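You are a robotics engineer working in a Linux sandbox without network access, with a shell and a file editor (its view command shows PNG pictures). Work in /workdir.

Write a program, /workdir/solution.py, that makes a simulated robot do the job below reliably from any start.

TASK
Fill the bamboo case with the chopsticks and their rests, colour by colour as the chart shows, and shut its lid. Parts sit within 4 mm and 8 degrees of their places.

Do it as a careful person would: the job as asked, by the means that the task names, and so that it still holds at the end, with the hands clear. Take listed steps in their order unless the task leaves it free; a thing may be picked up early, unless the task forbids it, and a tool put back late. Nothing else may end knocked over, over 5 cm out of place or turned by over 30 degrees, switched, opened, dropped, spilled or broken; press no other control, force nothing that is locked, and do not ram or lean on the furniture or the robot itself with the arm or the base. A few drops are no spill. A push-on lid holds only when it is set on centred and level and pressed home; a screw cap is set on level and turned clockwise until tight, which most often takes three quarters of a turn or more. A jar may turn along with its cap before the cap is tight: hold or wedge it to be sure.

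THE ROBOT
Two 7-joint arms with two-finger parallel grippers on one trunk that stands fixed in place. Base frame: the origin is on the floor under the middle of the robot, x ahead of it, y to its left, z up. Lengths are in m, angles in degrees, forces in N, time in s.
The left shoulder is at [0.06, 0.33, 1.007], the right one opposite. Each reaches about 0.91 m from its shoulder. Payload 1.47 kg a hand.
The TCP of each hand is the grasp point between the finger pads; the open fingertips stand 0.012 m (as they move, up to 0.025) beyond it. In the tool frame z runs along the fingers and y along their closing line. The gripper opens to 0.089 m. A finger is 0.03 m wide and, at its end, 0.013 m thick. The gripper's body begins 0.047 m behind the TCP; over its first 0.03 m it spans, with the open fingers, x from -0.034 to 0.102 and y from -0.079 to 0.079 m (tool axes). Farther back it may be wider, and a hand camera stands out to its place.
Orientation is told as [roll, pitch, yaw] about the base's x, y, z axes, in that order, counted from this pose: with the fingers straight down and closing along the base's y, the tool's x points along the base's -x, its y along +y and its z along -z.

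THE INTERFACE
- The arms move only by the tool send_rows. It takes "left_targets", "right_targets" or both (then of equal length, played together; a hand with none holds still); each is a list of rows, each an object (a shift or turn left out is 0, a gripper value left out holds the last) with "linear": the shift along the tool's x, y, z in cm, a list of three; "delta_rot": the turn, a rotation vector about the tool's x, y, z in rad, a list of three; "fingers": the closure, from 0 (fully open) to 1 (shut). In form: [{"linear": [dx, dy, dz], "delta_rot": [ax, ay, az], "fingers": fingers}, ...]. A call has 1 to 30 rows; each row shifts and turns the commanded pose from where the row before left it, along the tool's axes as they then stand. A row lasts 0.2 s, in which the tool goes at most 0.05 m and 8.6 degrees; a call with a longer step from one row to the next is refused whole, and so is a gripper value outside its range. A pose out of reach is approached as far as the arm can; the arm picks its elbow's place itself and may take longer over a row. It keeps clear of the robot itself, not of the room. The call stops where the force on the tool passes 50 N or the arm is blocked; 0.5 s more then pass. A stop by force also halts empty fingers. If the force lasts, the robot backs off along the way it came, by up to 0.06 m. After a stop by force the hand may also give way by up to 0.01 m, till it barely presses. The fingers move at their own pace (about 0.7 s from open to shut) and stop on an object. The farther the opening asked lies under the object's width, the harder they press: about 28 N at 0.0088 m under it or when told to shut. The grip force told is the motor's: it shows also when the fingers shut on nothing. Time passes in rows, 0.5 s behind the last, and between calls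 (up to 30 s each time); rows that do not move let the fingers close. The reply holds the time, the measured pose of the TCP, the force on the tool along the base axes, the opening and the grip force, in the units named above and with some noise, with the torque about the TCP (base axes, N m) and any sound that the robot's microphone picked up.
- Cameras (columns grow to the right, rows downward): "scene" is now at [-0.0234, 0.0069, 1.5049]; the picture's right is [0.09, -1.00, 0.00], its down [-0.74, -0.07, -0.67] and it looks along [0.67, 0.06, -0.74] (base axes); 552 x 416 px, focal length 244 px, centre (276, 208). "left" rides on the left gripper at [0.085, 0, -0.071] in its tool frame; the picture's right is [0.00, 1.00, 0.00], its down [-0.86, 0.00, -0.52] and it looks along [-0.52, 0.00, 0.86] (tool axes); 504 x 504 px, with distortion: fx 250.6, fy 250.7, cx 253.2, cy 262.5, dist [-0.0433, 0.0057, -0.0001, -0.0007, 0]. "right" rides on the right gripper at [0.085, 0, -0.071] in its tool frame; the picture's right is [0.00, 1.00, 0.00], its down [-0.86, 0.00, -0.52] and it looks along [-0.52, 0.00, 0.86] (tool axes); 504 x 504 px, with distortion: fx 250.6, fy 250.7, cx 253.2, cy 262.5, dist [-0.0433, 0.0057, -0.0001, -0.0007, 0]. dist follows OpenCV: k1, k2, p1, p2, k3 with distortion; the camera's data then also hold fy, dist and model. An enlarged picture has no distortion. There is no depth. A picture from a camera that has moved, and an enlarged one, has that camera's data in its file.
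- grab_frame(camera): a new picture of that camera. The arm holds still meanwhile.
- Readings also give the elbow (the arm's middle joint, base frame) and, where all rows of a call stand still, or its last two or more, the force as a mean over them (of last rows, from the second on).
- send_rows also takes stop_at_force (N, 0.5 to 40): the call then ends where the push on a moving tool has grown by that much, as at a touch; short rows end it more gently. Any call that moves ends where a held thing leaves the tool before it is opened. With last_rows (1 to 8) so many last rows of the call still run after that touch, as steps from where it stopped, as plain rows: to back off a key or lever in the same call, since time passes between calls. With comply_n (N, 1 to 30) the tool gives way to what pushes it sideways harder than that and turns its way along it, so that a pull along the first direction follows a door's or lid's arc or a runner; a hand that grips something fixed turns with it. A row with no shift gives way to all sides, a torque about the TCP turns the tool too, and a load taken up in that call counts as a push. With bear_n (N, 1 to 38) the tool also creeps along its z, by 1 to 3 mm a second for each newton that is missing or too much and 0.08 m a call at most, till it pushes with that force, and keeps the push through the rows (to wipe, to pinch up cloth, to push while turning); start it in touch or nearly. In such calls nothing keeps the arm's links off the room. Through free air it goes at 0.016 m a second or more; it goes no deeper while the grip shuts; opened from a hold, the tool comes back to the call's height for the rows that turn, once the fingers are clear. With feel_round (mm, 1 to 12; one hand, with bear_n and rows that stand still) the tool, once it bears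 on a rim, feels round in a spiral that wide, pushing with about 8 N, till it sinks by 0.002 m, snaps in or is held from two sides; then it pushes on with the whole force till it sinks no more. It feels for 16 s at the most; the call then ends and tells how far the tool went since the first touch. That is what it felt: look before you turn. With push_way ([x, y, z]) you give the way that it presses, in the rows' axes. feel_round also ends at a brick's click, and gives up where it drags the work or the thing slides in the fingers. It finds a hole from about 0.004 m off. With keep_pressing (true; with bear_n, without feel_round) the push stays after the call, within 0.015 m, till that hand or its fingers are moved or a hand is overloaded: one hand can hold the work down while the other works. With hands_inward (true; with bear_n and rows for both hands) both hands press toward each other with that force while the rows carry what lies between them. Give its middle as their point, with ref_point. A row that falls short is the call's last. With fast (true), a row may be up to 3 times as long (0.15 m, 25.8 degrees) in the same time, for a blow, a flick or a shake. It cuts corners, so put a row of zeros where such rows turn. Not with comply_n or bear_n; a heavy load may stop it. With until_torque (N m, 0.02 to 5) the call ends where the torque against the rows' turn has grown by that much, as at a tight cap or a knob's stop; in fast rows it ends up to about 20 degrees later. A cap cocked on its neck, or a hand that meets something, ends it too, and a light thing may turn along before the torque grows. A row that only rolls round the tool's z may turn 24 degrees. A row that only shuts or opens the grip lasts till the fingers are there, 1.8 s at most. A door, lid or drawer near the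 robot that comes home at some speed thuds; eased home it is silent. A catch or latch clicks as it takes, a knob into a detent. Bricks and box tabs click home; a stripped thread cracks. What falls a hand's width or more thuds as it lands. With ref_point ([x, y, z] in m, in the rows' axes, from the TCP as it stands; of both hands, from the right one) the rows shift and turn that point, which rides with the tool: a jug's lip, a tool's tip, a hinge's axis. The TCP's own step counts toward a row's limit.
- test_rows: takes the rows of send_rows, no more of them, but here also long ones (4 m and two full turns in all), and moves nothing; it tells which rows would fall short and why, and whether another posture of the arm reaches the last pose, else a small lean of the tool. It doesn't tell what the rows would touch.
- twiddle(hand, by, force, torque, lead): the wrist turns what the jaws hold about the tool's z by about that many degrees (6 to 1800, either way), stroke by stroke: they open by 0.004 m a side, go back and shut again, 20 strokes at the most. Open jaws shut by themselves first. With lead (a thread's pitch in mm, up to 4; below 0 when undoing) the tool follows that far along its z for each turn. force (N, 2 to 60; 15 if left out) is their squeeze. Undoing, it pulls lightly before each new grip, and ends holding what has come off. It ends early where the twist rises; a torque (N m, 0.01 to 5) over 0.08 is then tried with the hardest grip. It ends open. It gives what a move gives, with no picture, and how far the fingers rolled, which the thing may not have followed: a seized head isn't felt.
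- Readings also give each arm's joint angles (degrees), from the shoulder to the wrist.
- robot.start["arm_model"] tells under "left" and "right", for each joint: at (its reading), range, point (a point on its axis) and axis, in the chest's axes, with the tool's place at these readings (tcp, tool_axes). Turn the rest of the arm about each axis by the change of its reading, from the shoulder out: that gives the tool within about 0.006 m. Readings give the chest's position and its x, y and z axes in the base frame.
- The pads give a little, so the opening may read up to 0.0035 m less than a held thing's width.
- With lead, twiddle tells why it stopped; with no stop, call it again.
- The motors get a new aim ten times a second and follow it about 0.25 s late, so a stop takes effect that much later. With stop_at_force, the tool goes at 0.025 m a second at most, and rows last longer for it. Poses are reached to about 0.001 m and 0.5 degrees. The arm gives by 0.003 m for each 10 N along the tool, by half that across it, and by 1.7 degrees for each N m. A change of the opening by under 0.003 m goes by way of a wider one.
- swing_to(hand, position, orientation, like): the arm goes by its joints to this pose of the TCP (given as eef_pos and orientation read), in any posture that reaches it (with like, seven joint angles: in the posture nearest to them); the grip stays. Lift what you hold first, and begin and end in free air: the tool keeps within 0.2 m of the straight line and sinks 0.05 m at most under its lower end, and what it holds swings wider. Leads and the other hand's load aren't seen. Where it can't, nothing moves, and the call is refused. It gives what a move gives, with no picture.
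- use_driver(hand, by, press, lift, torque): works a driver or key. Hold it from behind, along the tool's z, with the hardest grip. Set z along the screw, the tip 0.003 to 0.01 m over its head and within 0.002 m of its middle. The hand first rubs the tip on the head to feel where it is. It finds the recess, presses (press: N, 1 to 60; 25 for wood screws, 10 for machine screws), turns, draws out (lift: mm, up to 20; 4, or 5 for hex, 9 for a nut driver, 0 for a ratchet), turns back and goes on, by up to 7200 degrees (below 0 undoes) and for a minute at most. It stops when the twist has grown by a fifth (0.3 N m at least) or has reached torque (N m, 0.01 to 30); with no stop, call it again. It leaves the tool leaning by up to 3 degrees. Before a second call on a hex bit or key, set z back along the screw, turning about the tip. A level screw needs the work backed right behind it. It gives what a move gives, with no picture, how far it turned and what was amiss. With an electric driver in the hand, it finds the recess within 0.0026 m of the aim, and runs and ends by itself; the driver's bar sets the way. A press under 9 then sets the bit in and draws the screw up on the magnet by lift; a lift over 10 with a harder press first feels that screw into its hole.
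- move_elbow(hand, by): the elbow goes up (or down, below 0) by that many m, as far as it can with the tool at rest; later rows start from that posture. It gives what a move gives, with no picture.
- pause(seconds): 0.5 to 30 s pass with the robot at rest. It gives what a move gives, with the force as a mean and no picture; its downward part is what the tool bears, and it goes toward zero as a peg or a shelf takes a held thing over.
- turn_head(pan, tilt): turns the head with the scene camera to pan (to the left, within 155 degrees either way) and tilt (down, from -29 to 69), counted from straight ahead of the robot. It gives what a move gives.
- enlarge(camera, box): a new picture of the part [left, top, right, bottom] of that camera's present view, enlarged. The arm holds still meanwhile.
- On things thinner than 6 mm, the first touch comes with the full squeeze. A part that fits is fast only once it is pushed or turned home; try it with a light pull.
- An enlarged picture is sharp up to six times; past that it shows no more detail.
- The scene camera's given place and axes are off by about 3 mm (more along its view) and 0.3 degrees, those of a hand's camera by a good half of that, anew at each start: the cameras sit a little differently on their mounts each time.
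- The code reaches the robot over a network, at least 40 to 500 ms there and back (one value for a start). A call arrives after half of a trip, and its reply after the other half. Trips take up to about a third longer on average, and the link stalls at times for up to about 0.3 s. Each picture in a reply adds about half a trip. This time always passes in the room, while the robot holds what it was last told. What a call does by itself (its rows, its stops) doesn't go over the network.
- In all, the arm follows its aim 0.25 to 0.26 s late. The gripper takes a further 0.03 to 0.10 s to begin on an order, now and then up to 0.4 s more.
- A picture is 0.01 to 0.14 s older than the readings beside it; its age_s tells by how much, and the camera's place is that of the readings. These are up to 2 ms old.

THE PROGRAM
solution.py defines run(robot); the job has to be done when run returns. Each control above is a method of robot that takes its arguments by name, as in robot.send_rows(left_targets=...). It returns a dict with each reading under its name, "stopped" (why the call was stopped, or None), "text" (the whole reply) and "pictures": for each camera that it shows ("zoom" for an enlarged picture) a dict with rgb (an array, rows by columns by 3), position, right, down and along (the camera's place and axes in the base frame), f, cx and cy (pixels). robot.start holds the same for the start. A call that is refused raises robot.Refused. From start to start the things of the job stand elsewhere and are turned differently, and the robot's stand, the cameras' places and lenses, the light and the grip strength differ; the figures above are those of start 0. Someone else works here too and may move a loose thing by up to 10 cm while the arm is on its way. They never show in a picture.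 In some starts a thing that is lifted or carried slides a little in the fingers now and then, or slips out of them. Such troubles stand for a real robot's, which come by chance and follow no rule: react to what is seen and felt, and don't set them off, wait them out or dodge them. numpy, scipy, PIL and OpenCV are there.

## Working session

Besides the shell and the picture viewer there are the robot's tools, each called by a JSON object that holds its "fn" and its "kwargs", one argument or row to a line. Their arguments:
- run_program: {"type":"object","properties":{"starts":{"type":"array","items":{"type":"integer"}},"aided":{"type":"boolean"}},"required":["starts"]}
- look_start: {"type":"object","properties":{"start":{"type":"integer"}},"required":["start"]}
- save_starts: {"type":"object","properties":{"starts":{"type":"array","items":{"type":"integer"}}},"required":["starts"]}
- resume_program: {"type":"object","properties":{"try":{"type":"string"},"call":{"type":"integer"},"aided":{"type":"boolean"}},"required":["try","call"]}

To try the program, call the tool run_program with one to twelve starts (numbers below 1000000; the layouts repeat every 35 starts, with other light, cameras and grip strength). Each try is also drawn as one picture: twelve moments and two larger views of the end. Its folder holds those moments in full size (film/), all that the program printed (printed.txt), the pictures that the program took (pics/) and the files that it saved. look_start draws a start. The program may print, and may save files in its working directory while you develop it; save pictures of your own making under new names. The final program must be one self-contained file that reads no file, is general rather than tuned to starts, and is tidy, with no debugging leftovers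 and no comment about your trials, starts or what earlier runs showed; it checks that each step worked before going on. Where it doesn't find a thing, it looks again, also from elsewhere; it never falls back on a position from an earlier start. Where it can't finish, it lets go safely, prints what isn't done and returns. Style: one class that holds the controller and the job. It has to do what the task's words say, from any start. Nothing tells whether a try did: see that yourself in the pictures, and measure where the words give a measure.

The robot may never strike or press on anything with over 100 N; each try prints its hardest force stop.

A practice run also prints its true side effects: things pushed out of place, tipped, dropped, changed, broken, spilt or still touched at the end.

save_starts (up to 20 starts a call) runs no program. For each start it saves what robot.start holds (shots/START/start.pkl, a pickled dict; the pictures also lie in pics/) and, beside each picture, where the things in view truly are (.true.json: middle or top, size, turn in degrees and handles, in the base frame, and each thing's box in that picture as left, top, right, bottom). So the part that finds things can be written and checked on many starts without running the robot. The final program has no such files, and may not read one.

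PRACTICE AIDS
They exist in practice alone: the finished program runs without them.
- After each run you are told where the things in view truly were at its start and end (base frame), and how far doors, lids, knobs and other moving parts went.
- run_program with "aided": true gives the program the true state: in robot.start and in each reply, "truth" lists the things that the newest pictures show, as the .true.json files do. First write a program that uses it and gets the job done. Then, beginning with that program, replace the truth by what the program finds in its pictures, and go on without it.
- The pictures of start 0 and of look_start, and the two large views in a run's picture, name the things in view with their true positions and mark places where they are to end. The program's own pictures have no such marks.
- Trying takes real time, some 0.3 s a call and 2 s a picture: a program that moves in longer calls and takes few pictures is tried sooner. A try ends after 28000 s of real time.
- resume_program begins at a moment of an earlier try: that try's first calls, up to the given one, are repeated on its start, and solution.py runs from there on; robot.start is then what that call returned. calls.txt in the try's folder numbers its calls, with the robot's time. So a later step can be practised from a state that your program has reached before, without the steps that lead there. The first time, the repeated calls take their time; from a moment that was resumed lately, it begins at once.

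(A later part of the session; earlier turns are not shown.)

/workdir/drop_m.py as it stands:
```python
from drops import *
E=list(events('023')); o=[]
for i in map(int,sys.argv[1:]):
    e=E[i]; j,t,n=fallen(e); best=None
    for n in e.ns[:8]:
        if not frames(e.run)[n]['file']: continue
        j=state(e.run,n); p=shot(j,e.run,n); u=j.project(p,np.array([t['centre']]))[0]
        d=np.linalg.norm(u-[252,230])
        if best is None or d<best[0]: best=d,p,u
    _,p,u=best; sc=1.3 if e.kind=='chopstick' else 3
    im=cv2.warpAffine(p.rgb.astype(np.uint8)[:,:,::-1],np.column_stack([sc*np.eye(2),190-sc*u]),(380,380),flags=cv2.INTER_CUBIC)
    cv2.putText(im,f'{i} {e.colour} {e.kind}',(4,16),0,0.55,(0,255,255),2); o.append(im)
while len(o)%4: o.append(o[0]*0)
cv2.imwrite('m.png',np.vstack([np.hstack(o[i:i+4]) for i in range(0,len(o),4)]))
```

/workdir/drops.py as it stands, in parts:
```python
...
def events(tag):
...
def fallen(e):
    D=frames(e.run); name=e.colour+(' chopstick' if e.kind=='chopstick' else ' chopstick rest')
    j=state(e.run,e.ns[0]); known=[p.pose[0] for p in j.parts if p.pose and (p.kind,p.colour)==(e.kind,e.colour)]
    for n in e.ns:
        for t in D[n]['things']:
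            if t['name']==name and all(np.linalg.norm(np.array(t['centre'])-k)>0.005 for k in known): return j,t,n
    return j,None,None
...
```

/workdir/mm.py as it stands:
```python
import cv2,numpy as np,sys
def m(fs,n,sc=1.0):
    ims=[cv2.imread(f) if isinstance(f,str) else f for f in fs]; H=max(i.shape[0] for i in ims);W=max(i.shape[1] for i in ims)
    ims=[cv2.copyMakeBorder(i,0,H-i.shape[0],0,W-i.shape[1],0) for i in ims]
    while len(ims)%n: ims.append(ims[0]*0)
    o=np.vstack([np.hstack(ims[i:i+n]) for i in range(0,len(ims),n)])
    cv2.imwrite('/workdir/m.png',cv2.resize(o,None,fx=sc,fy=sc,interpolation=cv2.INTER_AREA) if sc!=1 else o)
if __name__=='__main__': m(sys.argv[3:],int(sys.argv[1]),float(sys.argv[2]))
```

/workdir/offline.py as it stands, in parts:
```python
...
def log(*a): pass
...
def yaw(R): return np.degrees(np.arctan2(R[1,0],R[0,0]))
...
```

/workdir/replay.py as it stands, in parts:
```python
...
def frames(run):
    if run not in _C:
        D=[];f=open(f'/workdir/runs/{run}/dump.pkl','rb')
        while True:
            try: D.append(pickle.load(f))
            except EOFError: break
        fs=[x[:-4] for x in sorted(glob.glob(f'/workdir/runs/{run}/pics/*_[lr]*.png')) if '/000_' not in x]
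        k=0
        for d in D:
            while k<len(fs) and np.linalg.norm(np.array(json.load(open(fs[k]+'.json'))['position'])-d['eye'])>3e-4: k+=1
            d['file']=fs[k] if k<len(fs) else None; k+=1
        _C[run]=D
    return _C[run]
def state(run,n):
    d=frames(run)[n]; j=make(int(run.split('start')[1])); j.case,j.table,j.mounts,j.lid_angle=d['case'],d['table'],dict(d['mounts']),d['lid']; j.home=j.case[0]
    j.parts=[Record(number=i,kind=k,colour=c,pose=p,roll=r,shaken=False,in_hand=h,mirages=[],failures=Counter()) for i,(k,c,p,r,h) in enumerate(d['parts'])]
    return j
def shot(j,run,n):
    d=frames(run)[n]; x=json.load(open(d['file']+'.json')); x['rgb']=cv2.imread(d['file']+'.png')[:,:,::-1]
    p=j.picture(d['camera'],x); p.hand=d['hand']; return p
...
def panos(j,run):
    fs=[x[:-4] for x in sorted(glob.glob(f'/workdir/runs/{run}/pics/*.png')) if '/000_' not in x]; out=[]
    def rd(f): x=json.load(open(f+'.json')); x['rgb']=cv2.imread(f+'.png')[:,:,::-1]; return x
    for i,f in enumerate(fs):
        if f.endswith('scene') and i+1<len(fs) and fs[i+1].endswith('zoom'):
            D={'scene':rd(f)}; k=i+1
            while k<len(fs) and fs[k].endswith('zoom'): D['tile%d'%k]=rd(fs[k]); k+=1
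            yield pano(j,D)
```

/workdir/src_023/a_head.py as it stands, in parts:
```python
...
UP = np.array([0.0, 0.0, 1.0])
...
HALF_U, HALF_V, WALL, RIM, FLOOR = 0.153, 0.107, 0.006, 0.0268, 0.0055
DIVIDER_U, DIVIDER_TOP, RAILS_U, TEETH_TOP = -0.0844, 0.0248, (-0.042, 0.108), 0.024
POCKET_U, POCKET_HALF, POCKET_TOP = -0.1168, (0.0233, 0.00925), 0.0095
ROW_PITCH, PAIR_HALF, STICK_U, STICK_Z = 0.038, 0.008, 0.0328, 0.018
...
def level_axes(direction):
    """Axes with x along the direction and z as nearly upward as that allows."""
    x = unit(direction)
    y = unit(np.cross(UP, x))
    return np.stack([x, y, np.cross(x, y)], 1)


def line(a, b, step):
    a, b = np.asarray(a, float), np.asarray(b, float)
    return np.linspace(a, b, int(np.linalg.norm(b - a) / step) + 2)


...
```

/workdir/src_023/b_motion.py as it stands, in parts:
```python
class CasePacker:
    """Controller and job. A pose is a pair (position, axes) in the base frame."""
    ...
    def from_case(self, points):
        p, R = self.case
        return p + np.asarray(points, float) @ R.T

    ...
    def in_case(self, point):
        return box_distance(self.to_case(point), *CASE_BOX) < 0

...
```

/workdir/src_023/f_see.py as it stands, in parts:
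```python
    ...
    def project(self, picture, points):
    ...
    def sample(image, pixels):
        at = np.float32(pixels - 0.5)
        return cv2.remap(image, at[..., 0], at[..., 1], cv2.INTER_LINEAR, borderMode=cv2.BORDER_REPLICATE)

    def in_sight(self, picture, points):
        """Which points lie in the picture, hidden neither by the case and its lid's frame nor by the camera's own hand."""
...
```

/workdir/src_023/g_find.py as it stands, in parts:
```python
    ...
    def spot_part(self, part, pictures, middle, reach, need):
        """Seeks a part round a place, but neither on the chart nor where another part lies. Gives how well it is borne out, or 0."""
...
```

View /workdir/m.png

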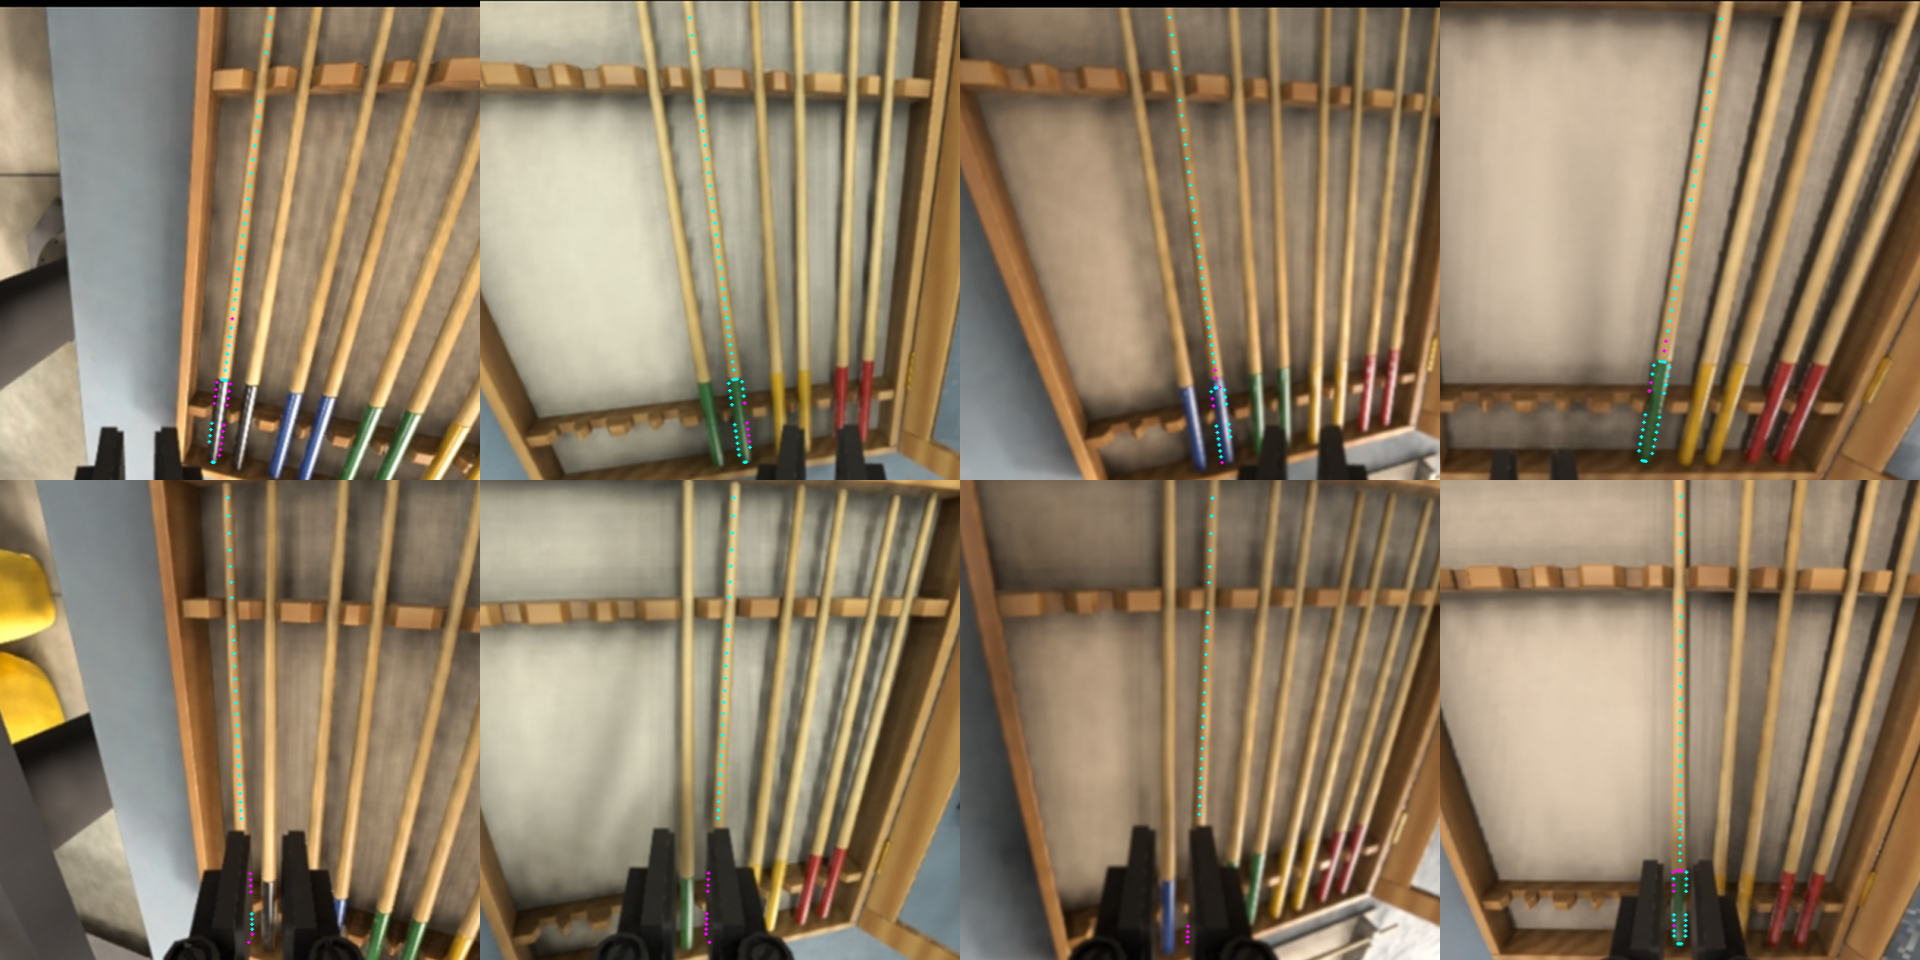

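```bash
cd /workdir; python - <<'EOF'
from replay import *
for d in sorted(glob.glob('runs/023_*')):
    r=d.split('/')[1]; D=frames(r); print(r,len(D),sum(x['file'] is not None for x in D),len(glob.glob(d+'/pics/*.png')),len(glob.glob(d+'/pics/*_[lr]*.png')), sorted(glob.glob(d+'/pics/*.png'))[-1])
EOF
ls runs/023_start1107/pics | grep png | head -150 | tr '\n' ' '
```

```text
023_start1107 282 146 311 284 runs/023_start1107/pics/999_left.png
023_start1108 157 157 181 159 runs/023_start1108/pics/891_zoom.png
023_start1109 261 179 295 263 runs/023_start1109/pics/998_left.png
023_start1110 390 205 454 392 runs/023_start1110/pics/995_right.png
023_start1112 236 194 275 238 runs/023_start1112/pics/997_left.png
023_start1113 191 178 215 193 runs/023_start1113/pics/998_right.png
023_start1114 428 185 492 430 runs/023_start1114/pics/999_left.png
023_start1115 326 176 380 328 runs/023_start1115/pics/998_left.png
023_start1116 257 151 286 259 runs/023_start1116/pics/999_left.png
023_start1117 194 177 213 196 runs/023_start1117/pics/998_left.png
023_start1118 304 171 338 306 runs/023_start1118/pics/998_right.png
000_left.png 000_right.png 000_scene.png 006_scene.png 007_scene.png 008_zoom.png 009_zoom.png 010_zoom.png 011_zoom.png 018_left.png 021_left.png 025_left.png 029_left.png 038_right.png 041_right.png 045_right.png 048_right.png 052_right.png 056_right.png 065_left.png 068_left.png 073_left.png 077_left.png 086_left.png 096_left.png 100_left.png 1035_right.png 1038_right.png 1045_left.png 1048_left.png 1051_scene.png 1052_zoom.png 1053_zoom.png 1054_zoom.png 1055_zoom.png 1059_left.png 105_left.png 1062_left.png 1065_left.png 1068_left.png 1074_right.png 1077_right.png 1080_right.png 1083_right.png 108_left.png 1090_left.png 1093_left.png 1097_left.png 1100_left.png 1103_left.png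 1106_left.png 1112_right.png 1115_right.png 1121_left.png 1124_left.png 1127_left.png 1130_left.png 1136_right.png 1139_right.png 1146_left.png 1149_left.png 1155_right.png 1158_right.png 1166_left.png 1169_left.png 1177_left.png 117_left.png 1185_left.png 1188_left.png 1192_left.png 1195_left.png 1204_left.png 1213_left.png 1216_left.png 1220_left.png 1223_left.png 1231_left.png 1240_left.png 1243_left.png 1247_left.png 1250_left.png 1258_left.png 1266_left.png 1269_left.png 1273_left.png 1276_left.png 1279_left.png 127_left.png 1282_left.png 1285_left.png 1288_left.png 1292_scene.png 1293_zoom.png 1294_zoom.png 1295_zoom.png 1296_zoom.png 1300_left.png 1303_left.png 1306_left.png 1309_left.png 130_left.png 1315_right.png 1318_right.png 1325_left.png 1328_left.png 1331_left.png 1334_left.png 1340_right.png 1343_right.png 1350_left.png 1353_left.png 1356_left.png 1359_left.png 135_left.png 1365_right.png 1368_right.png 1374_left.png 1377_left.png 1380_left.png 1383_left.png 138_left.png 1390_left.png 1393_left.png 1402_left.png 1431_left.png 1434_left.png 1438_left.png 1442_left.png 1449_left.png 1452_left.png 1460_left.png 1468_left.png 1471_left.png 1475_left.png 1478_left.png 1486_left.png 1495_left.png 1498_left.png 1506_right.png 1509_right.png 1517_right.png 1526_right.png 1529_right.png 152_left.png 1536_left.png 1539_left.png 1542_left.png 1545_left.png 1548_left.png 1551_left.png 
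```

```bash
cd /workdir; python - <<'EOF'
s=open('replay.py').read()
s=s.replace("sorted(glob.glob(f'/workdir/runs/{run}/pics/*_[lr]*.png'))","sorted(glob.glob(f'/workdir/runs/{run}/pics/*_[lr]*.png'),key=num)").replace("sorted(glob.glob(f'/workdir/runs/{run}/pics/*.png'))","sorted(glob.glob(f'/workdir/runs/{run}/pics/*.png'),key=num)")
s=s.replace("_C={}","_C={}\ndef num(f): return int(f.split('/')[-1].split('_')[0])")
s=s.replace("j.home=j.case[0]\n","j.home=j.case[0]; j.far_edge=j.case[0][0]+0.25\n")
open('replay.py','w').write(s)
EOF
python drop_m.py 2 12 13 18 22 23 26 28 33 11 4 16
```

```text
(no output)
```

View /workdir/m.png

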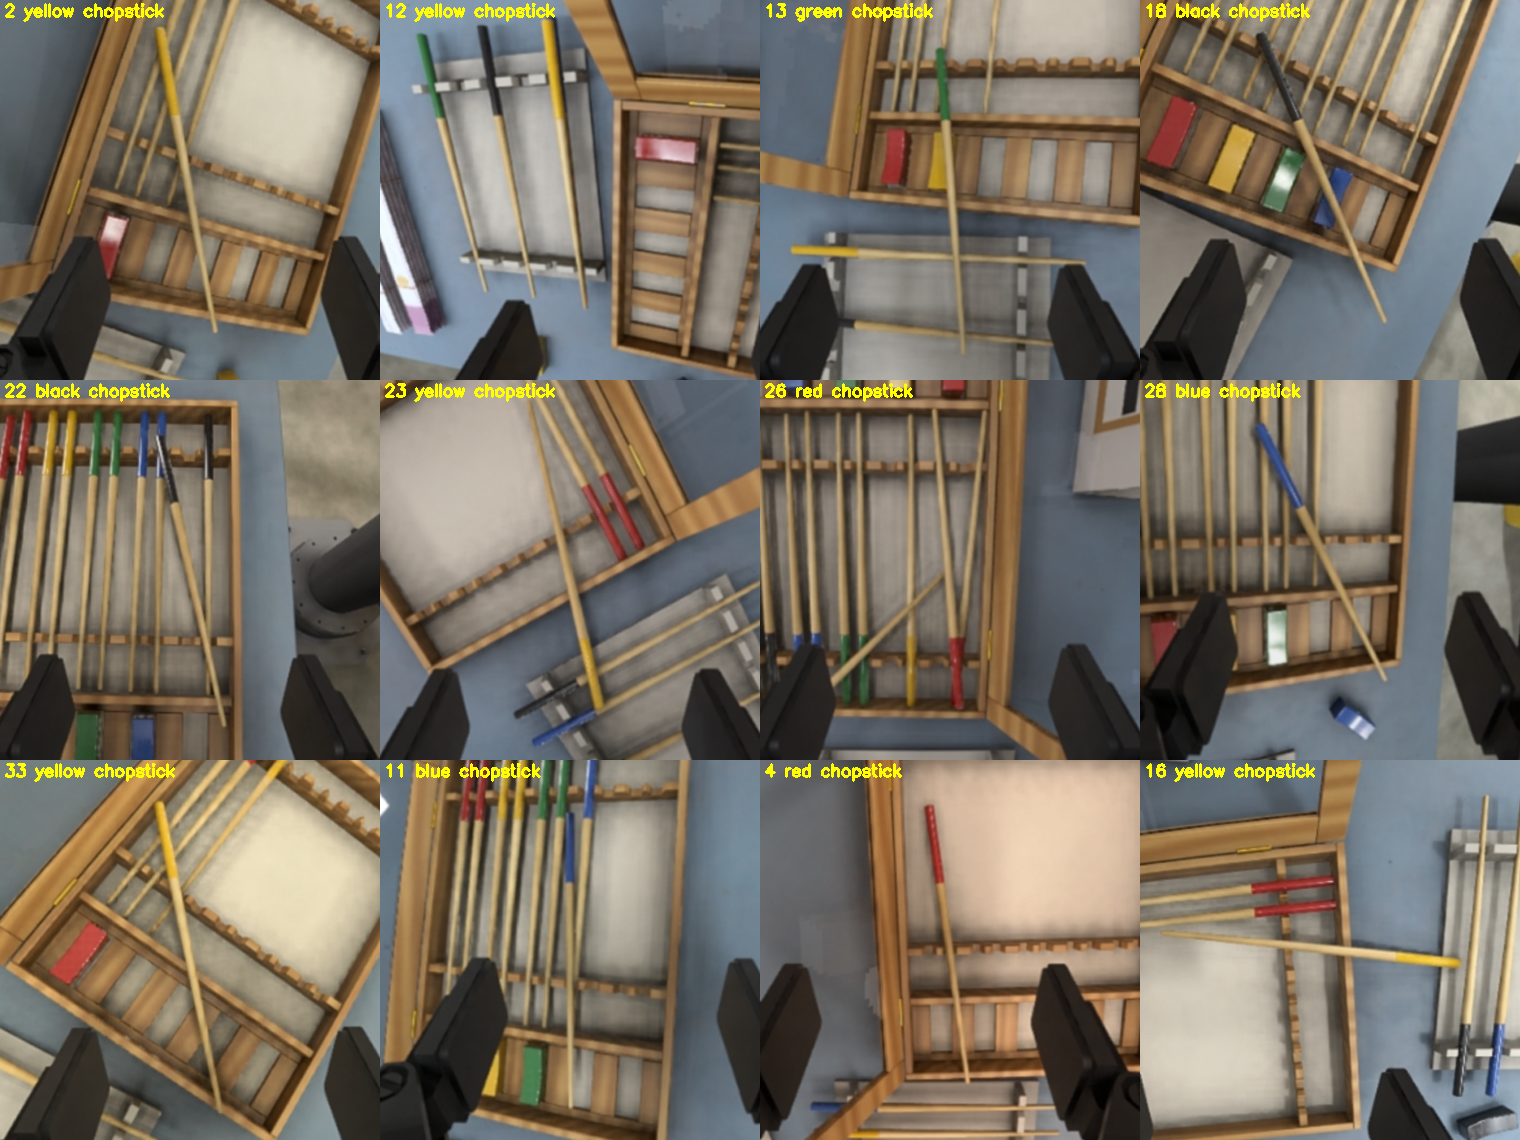

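```bash
cd /workdir; cat > t_drop.py <<'EOF'
from drops import *
import offline
E=list(events('023'))
kind=sys.argv[1]; sel=list(map(int,sys.argv[2:]))
if sel: offline.log=print; CasePacker.spot_part.__globals__['log']=print
ok=0;N=0
for i,e in enumerate(E):
    if e.kind!=kind or (sel and i not in sel): continue
    j,t,n=fallen(e); j=state(e.run,e.ns[0]); P=[shot(j,e.run,n) for n in e.ns[:2]]
    part=[p for p in j.parts if (p.kind,p.colour)==(e.kind,e.colour) and not p.pose]
    if not part: print(i,'no part'); continue
    part=part[0]; part.shaken=True; t0=time.time()
    s=j.spot_part(part,P,np.array([j.far_edge-0.3,j.case[0][1]]),np.array([0.3,0.55]),0.5)
    c=np.array(t['centre']); N+=1
    if part.pose:
        p,R=part.pose; d=1000*(c-p)@level_axes(R[:,0]); good=np.linalg.norm(d)<4; ok+=good
        print(i,e.colour,'%.2f'%s,np.round(d,1),'yaw %.1f'%((t['yaw']-yaw(R)+90)%180-90),'pitch %.1f'%np.degrees(np.arcsin(R[2,0])),t['tilt'],t['foot_top_z'],'' if good else 'BAD','%.1fs'%(time.time()-t0))
    else: print(i,e.colour,'NONE',t['tilt'],t['foot_top_z'])
print(ok,N)
EOF
python t_drop.py chopstick; python t_drop.py chopstick 2 13 22 28 33 | head -80
```

```text
2 yellow NONE 4 [0.76, 0.773]
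4 red 0.69 [-0.5 -2.2  5.9] yaw 1.1 pitch -3.2 90 [0.745, 0.777] BAD 9.2s
5 red 0.86 [-333.9  -41.     1.9] yaw 10.6 pitch 0.7 90 [0.745, 0.777] BAD 3.1s
8 green 0.64 [-1.4  1.8  3.4] yaw -0.9 pitch -1.7 91 [0.759, 0.778] BAD 8.4s
9 green NONE 90 [0.743, 0.785]
10 blue 0.68 [-0.3 -0.4  0.2] yaw -0.4 pitch 0.8 179 [0.738, 0.748]  7.5s
11 blue 0.75 [ 0.3 -0.   2.8] yaw -0.3 pitch -4.2 6 [0.745, 0.775]  2.8s
12 yellow NONE 1 [0.757, 0.77]
13 green 0.56 [1.  1.2 0.2] yaw 0.2 pitch -2.5 44 [0.759, 0.78]  11.2s
16 yellow 0.73 [ 6.5 -0.7  6.5] yaw 0.8 pitch -0.0 14 [0.745, 0.804] BAD 12.2s
17 blue 0.71 [0.4 0.2 0.6] yaw -0.3 pitch 3.7 43 [0.756, 0.779]  11.8s
18 black 0.56 [ 0.3 -1.2  1.6] yaw -0.5 pitch -1.0 21 [0.762, 0.775]  11.4s
19 red 0.71 [-0.2 -0.5  0.3] yaw 0.3 pitch 0.9 90 [0.766, 0.774]  9.1s
22 black NONE 0 [0.761, 0.768]
23 yellow NONE 47 [0.758, 0.786]
26 red NONE 96 [0.761, 0.769]
27 green 0.93 [-0.3 -0.6  0.7] yaw -0.6 pitch -13.8 14 [0.74, 0.801]  3.7s
28 blue 0.52 [0.7 1.1 3.9] yaw -1.1 pitch 0.8 79 [0.76, 0.773] BAD 13.7s
31 red 0.89 [ 0.5 -1.6  1.2] yaw -0.1 pitch 1.1 44 [0.757, 0.77]  3.3s
32 red 0.86 [0.8 0.5 0.6] yaw -0.3 pitch 0.7 1 [0.762, 0.771]  4.2s
33 yellow 0.54 [-0.5 -0.4  4.8] yaw -0.5 pitch 1.7 44 [0.761, 0.774] BAD 9.7s
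40 yellow 0.74 [0.5 0.6 2.5] yaw -0.8 pitch -0.7 46 [0.759, 0.776]  8.2s
41 green 0.86 [0.3 1.5 0.2] yaw -0.9 pitch 0.8 1 [0.762, 0.771]  2.4s
11 23
      guess yellow chopstick [0.64 0.31 0.74] 0.33 1
      guess yellow chopstick [0.73 0.18 0.76] 0.00 1
      guess yellow chopstick [0.73 0.18 0.76] 0.04 1
      guess yellow chopstick [0.68 0.2  0.76] 0.41 1
      guess yellow chopstick [0.62 0.31 0.76] 0.42 1
      guess yellow chopstick [0.4  0.16 0.76] -0.01 0
      guess yellow chopstick [0.43 0.24 0.76] -0.10 0
      guess yellow chopstick [0.25 0.26 0.76] -0.04 0
2 yellow NONE 4 [0.76, 0.773]
      guess green chopstick [0.69 0.35 0.75] 0.18 1
      guess green chopstick [0.68 0.18 0.76] 0.40 1
      guess green chopstick [0.68 0.35 0.74] 0.42 1
      guess green chopstick [0.7  0.19 0.76] 0.22 1
      guess green chopstick [0.69 0.19 0.76] 0.20 1
      guess green chopstick [0.7  0.19 0.76] 0.24 1
      guess green chopstick [0.68 0.19 0.76] 0.34 1
      guess green chopstick [0.68 0.35 0.77] 0.56 1
13 green 0.56 [1.  1.2 0.2] yaw 0.2 pitch -2.5 44 [0.759, 0.78]  10.4s
      guess black chopstick [0.4  0.28 0.77] 0.50 1
      guess black chopstick [0.57 0.07 0.77] 0.44 1
      guess black chopstick [0.41 0.19 0.75] 0.15 1
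      guess black chopstick [0.4  0.12 0.76] 0.00 1
      guess black chopstick [0.57 0.07 0.77] 0.44 1
22 black NONE 0 [0.761, 0.768]
      guess blue chopstick [0.48 0.11 0.76] 0.50 1
      guess blue chopstick [ 0.56 -0.04  0.73] 0.21 1
      guess blue chopstick [ 0.53 -0.03  0.76] 0.31 1
      guess blue chopstick [ 0.54 -0.04  0.77] 0.21 1
      guess blue chopstick [0.48 0.11 0.76] 0.52 1
      guess blue chopstick [ 0.55 -0.04  0.76] 0.25 1
      guess blue chopstick [ 0.54 -0.04  0.77] 0.25 1
      guess blue chopstick [ 0.55 -0.04  0.74] 0.22 1
28 blue 0.52 [0.7 1.1 3.9] yaw -1.1 pitch 0.8 79 [0.76, 0.773] BAD 11.5s
      guess yellow chopstick [0.59 0.23 0.77] 0.53 1
      guess yellow chopstick [0.7  0.1  0.76] 0.03 1
      guess yellow chopstick [0.7  0.1  0.76] 0.03 1
      guess yellow chopstick [0.34 0.24 0.76] 0.00 1
      guess yellow chopstick [0.6  0.23 0.76] 0.54 1
      guess yellow chopstick [0.7  0.1  0.76] 0.03 1
      guess yellow chopstick [0.7  0.1  0.76] 0.03 1
      guess yellow chopstick [0.7  0.1  0.76] 0.03 1
33 yellow 0.54 [-0.5 -0.4  4.8] yaw -0.5 pitch 1.7 44 [0.761, 0.774] BAD 6.7s
1 5
```

```bash
cd /workdir; for f in $(grep -l SLIPPED runs/0[012]*/log.txt | grep -v 023_); do echo == $f; grep -B7 -A3 SLIPPED $f | grep -v '^      ' | cut -c1-220; done | head -90; ls runs | cut -c1-3 | uniq -c | tail -12; python drop_m.py 14 21 24 25 29 30 34 35 36 37 38 42
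```

```text
== runs/018_start1027/log.txt
    examine red chopstick 0.94 0.93 0 [-0.3  0.3 -0.1] [ 0.  -0.6 -0. ] TRUE-est [ 0.6 -0.8 -0.7] yaw 0.1 tilt 0 z [0.754, 0.761]
    sag [ 0.2 -1.3  1.4]
    creep [ 0.3 -0.7  1.1] [0.4, -0.4, -0.2] False
    gripped 0.0059 of 0.0060 [0.6, 0.4, 0.1]
    lifted 0.0059 [-0.5, 0.5, -0.2]
    SLIPPED
  SEARCH [('red', 'chopstick')] [0.6624 0.1365 0.8166]
== runs/019_start1051/log.txt
    examine red rest 0.85 1.00 0 [2.  1.  0.3] [ 0.   0.  -0.1] TRUE-est [-1.7  0.7  0.2] yaw -0.2 tilt 0 z [0.74, 0.757]
    creep [ 0.3 -1.2 -0.5] [0.1, 0.2, 0.2] False
    gripped 0.0164 of 0.0160 [0.4, 0.1, 0.7]
    lifted 0.0161 [-0.7, 0.2, -0.4]
    MOVE FAILED left stopped in row 9 (left hand): the held thing left the tool; the commanded pose is now the measured one [-125.6 -170.3   50.9] 63.5 [28.9, 30.6, -0.8, 94.3, -1.3, 51.7, 48.5] [0.7, 1.4, -0.3]
    SLIPPED
  SEARCH [('red', 'rest')] [0.6    0.0463 0.8584]
== runs/021_start1063/log.txt
    examine yellow chopstick 0.94 0.94 0 [-0.4  0.2  1.1] [-0.   0.7 -0.1] TRUE-est [ 0.6  0.7 -0.1] yaw 0.1 tilt 0 z [0.754, 0.761]
    creep [ 0.2  0.4 -0.6] [-0.4, -0.8, -0.4] False
    gripped 0.0060 of 0.0060 [0.1, -0.1, -0.5]
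    lifted 0.006 [0.5, -0.8, 0.5]
    MOVE FAILED left stopped in row 8 (left hand): the held thing left the tool; the commanded pose is now the measured one [-28.9 190.6  15.9] 67.8 [3.4, 21.0, 9.2, 115.7, -7.4, 39.3, -2.6] [-0.4, -1.2, -0.4]
    SLIPPED
  SEARCH [('yellow', 'chopstick')] [0.5882 0.2193 0.8267]
== runs/022_start1100/log.txt
red chopstick 0.084 left cost 1.3 (180, 0.0) pitch 0 rolls 0 14 direct clock 119.4 497 droop 0.001
    examine red chopstick 0.94 0.94 0 [-0.5 -0.4  1.3] [-0.   0.2 -0.1] TRUE-est [ 0.1 -0.7 -0.5] yaw -0.1 tilt 0 z [0.754, 0.761]
    creep [ 0.6 -0.9  1.1] [0.0, -0.4, 1.2] False
    gripped 0.0061 of 0.0060 [-0.1, 0.2, 0.3]
    lifted 0.0061 [0.2, -0.4, 0.6]
    SLIPPED
  SEARCH [('red', 'chopstick')] [0.6758 0.1253 0.8093]
    MOVE FAILED left stopped in row 1 (left hand): the held thing left the tool; the commanded pose is now the measured one [ 40.4 -92.9 -79.6] 35.5 [14.5, 36.8, 5.7, 96.3, -14.6, 34.8, -59.3] [0.9, 1.0, 0.7]
TROUBLE the left hand bumped into something
      1 013
      1 014
      1 015
      6 016
      3 017
      6 018
      8 019
      1 020
     12 021
     12 022
     11 023
      2 024
```

View /workdir/m.png

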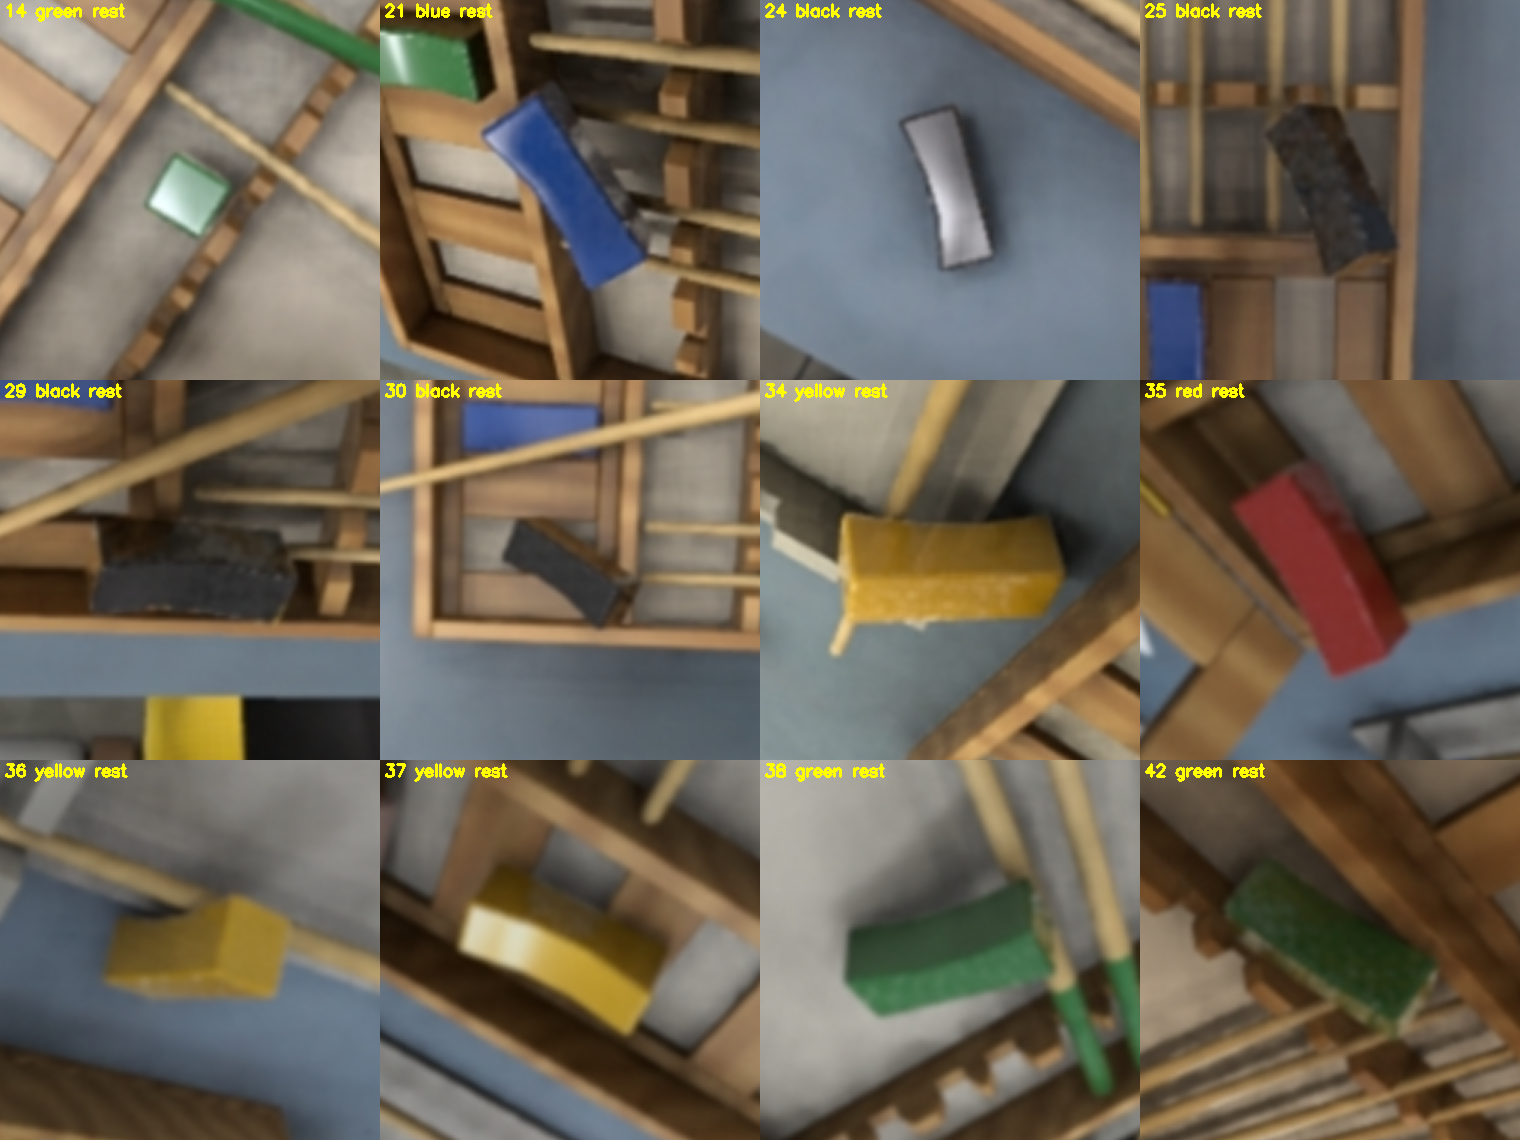

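```bash
cd /workdir; cat > t_col2.py <<'EOF'
from replay import *
for d in sorted(glob.glob('runs/023_*')):
    run=d.split('/')[1]
    for n in (40,60):
        j=state(run,n)
        # use an overview picture of the case
        best=None
        for k in range(n,n+25):
            jj=state(run,k); f=frames(run)[k]
            if not f['hand']: continue
            if f['eye'][2]>0.93 and jj.in_case(f['eye']+[0,0,0]): best=k; break
        if best is None: continue
        j=state(run,best); p=shot(j,run,best); L=np.log(p.rgb+6)
        def col(P):
            P=np.array(P); s=j.in_sight(p,P+0.004*UP)
            if s.sum()<3: return np.full(3,np.nan)
            r,g,b=np.median(j.sample(L,j.project(p,P[s][None]))[0],0); return np.array([g,r-g,g-b])
        sh=col(j.from_case(line((0,0.084,STICK_Z),(0.07,0.084,STICK_Z),0.005)))
        print(run[-4:],best,'shaft',sh,*[f'{nm} {np.round(col(j.from_case(line(a,b,0.005)))-sh,2)}' for nm,a,b in (('div',(DIVIDER_U,-0.09,DIVIDER_TOP),(DIVIDER_U,0.0,DIVIDER_TOP)),('pock',(-0.135,-0.057,POCKET_TOP),(-0.1,-0.057,POCKET_TOP)),('lining',(0,-0.07,FLOOR),(0.07,-0.07,FLOOR)),('table',(0,-0.14,0),(0.07,-0.14,0)))])
EOF
python t_col2.py
```

```text
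1107 50 shaft [5.14 0.16 0.39] div [-0.22  0.08 -0.03] pock [-0.22  0.07 -0.01] lining [ 0.17 -0.11 -0.29] table [-0.11 -0.29 -0.46]
1107 60 shaft [5.19 0.16 0.41] div [-0.14  0.04 -0.12] pock [-0.1   0.05 -0.08] lining [ 0.12 -0.11 -0.31] table [-0.23 -0.29 -0.48]
1108 47 shaft [5.05 0.13 0.14] div [nan nan nan] pock [nan nan nan] lining [0.13 0.01 0.  ] table [nan nan nan]
1108 60 shaft [5.08 0.14 0.14] div [-0.08  0.17  0.22] pock [0.02 0.15 0.21] lining [-0.05  0.    0.01] table [-0.23 -0.16 -0.17]
1109 51 shaft [5.09 0.13 0.32] div [-0.02  0.06 -0.02] pock [-0.05  0.08  0.02] lining [ 0.26 -0.1  -0.25] table [-0.05 -0.27 -0.41]
1109 60 shaft [5.15 0.13 0.37] div [-0.12  0.08 -0.04] pock [-0.11  0.07 -0.  ] lining [ 0.05 -0.11 -0.29] table [-0.18 -0.29 -0.47]
1110 44 shaft [5.29 0.14 0.3 ] div [-0.2   0.06 -0.08] pock [-0.14  0.06 -0.04] lining [-0.05 -0.09 -0.23] table [-0.45 -0.26 -0.41]
1110 69 shaft [5.12 0.14 0.31] div [nan nan nan] pock [nan nan nan] lining [ 0.18 -0.1  -0.24] table [nan nan nan]
1112 46 shaft [5.16 0.14 0.36] div [nan nan nan] pock [nan nan nan] lining [ 0.23 -0.1  -0.27] table [nan nan nan]
1112 61 shaft [5.2  0.14 0.33] div [nan nan nan] pock [nan nan nan] lining [ 0.2  -0.1  -0.25] table [nan nan nan]
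1114 44 shaft [nan nan nan] div [nan nan nan] pock [nan nan nan] lining [nan nan nan] table [nan nan nan]
1114 64 shaft [5.12 0.14 0.29] div [-0.19  0.1  -0.  ] pock [-0.16  0.08  0.  ] lining [-0.02 -0.08 -0.22] table [-0.36 -0.25 -0.39]
1115 70 shaft [5.28 0.14 0.3 ] div [-0.43  0.1  -0.02] pock [-0.28  0.06 -0.02] lining [ 0.05 -0.09 -0.21] table [-0.3  -0.24 -0.39]
1116 41 shaft [5.27 0.16 0.39] div [nan nan nan] pock [nan nan nan] lining [nan nan nan] table [nan nan nan]
1116 66 shaft [5.24 0.15 0.4 ] div [nan nan nan] pock [nan nan nan] lining [-0.12 -0.09 -0.23] table [-0.37 -0.25 -0.4 ]
1117 44 shaft [5.15 0.1  0.26] div [-0.25  0.08 -0.01] pock [-0.18  0.08  0.01] lining [ 0.05 -0.09 -0.22] table [-0.26 -0.25 -0.38]
1117 62 shaft [5.19 0.13 0.28] div [nan nan nan] pock [nan nan nan] lining [ 0.21 -0.11 -0.22] table [nan nan nan]
1118 48 shaft [4.86 0.2  0.4 ] div [nan nan nan] pock [nan nan nan] lining [ 0.19 -0.09 -0.25] table [nan nan nan]
1118 62 shaft [5.13 0.2  0.39] div [nan nan nan] pock [nan nan nan] lining [ 0.11 -0.09 -0.24] table [nan nan nan]
```

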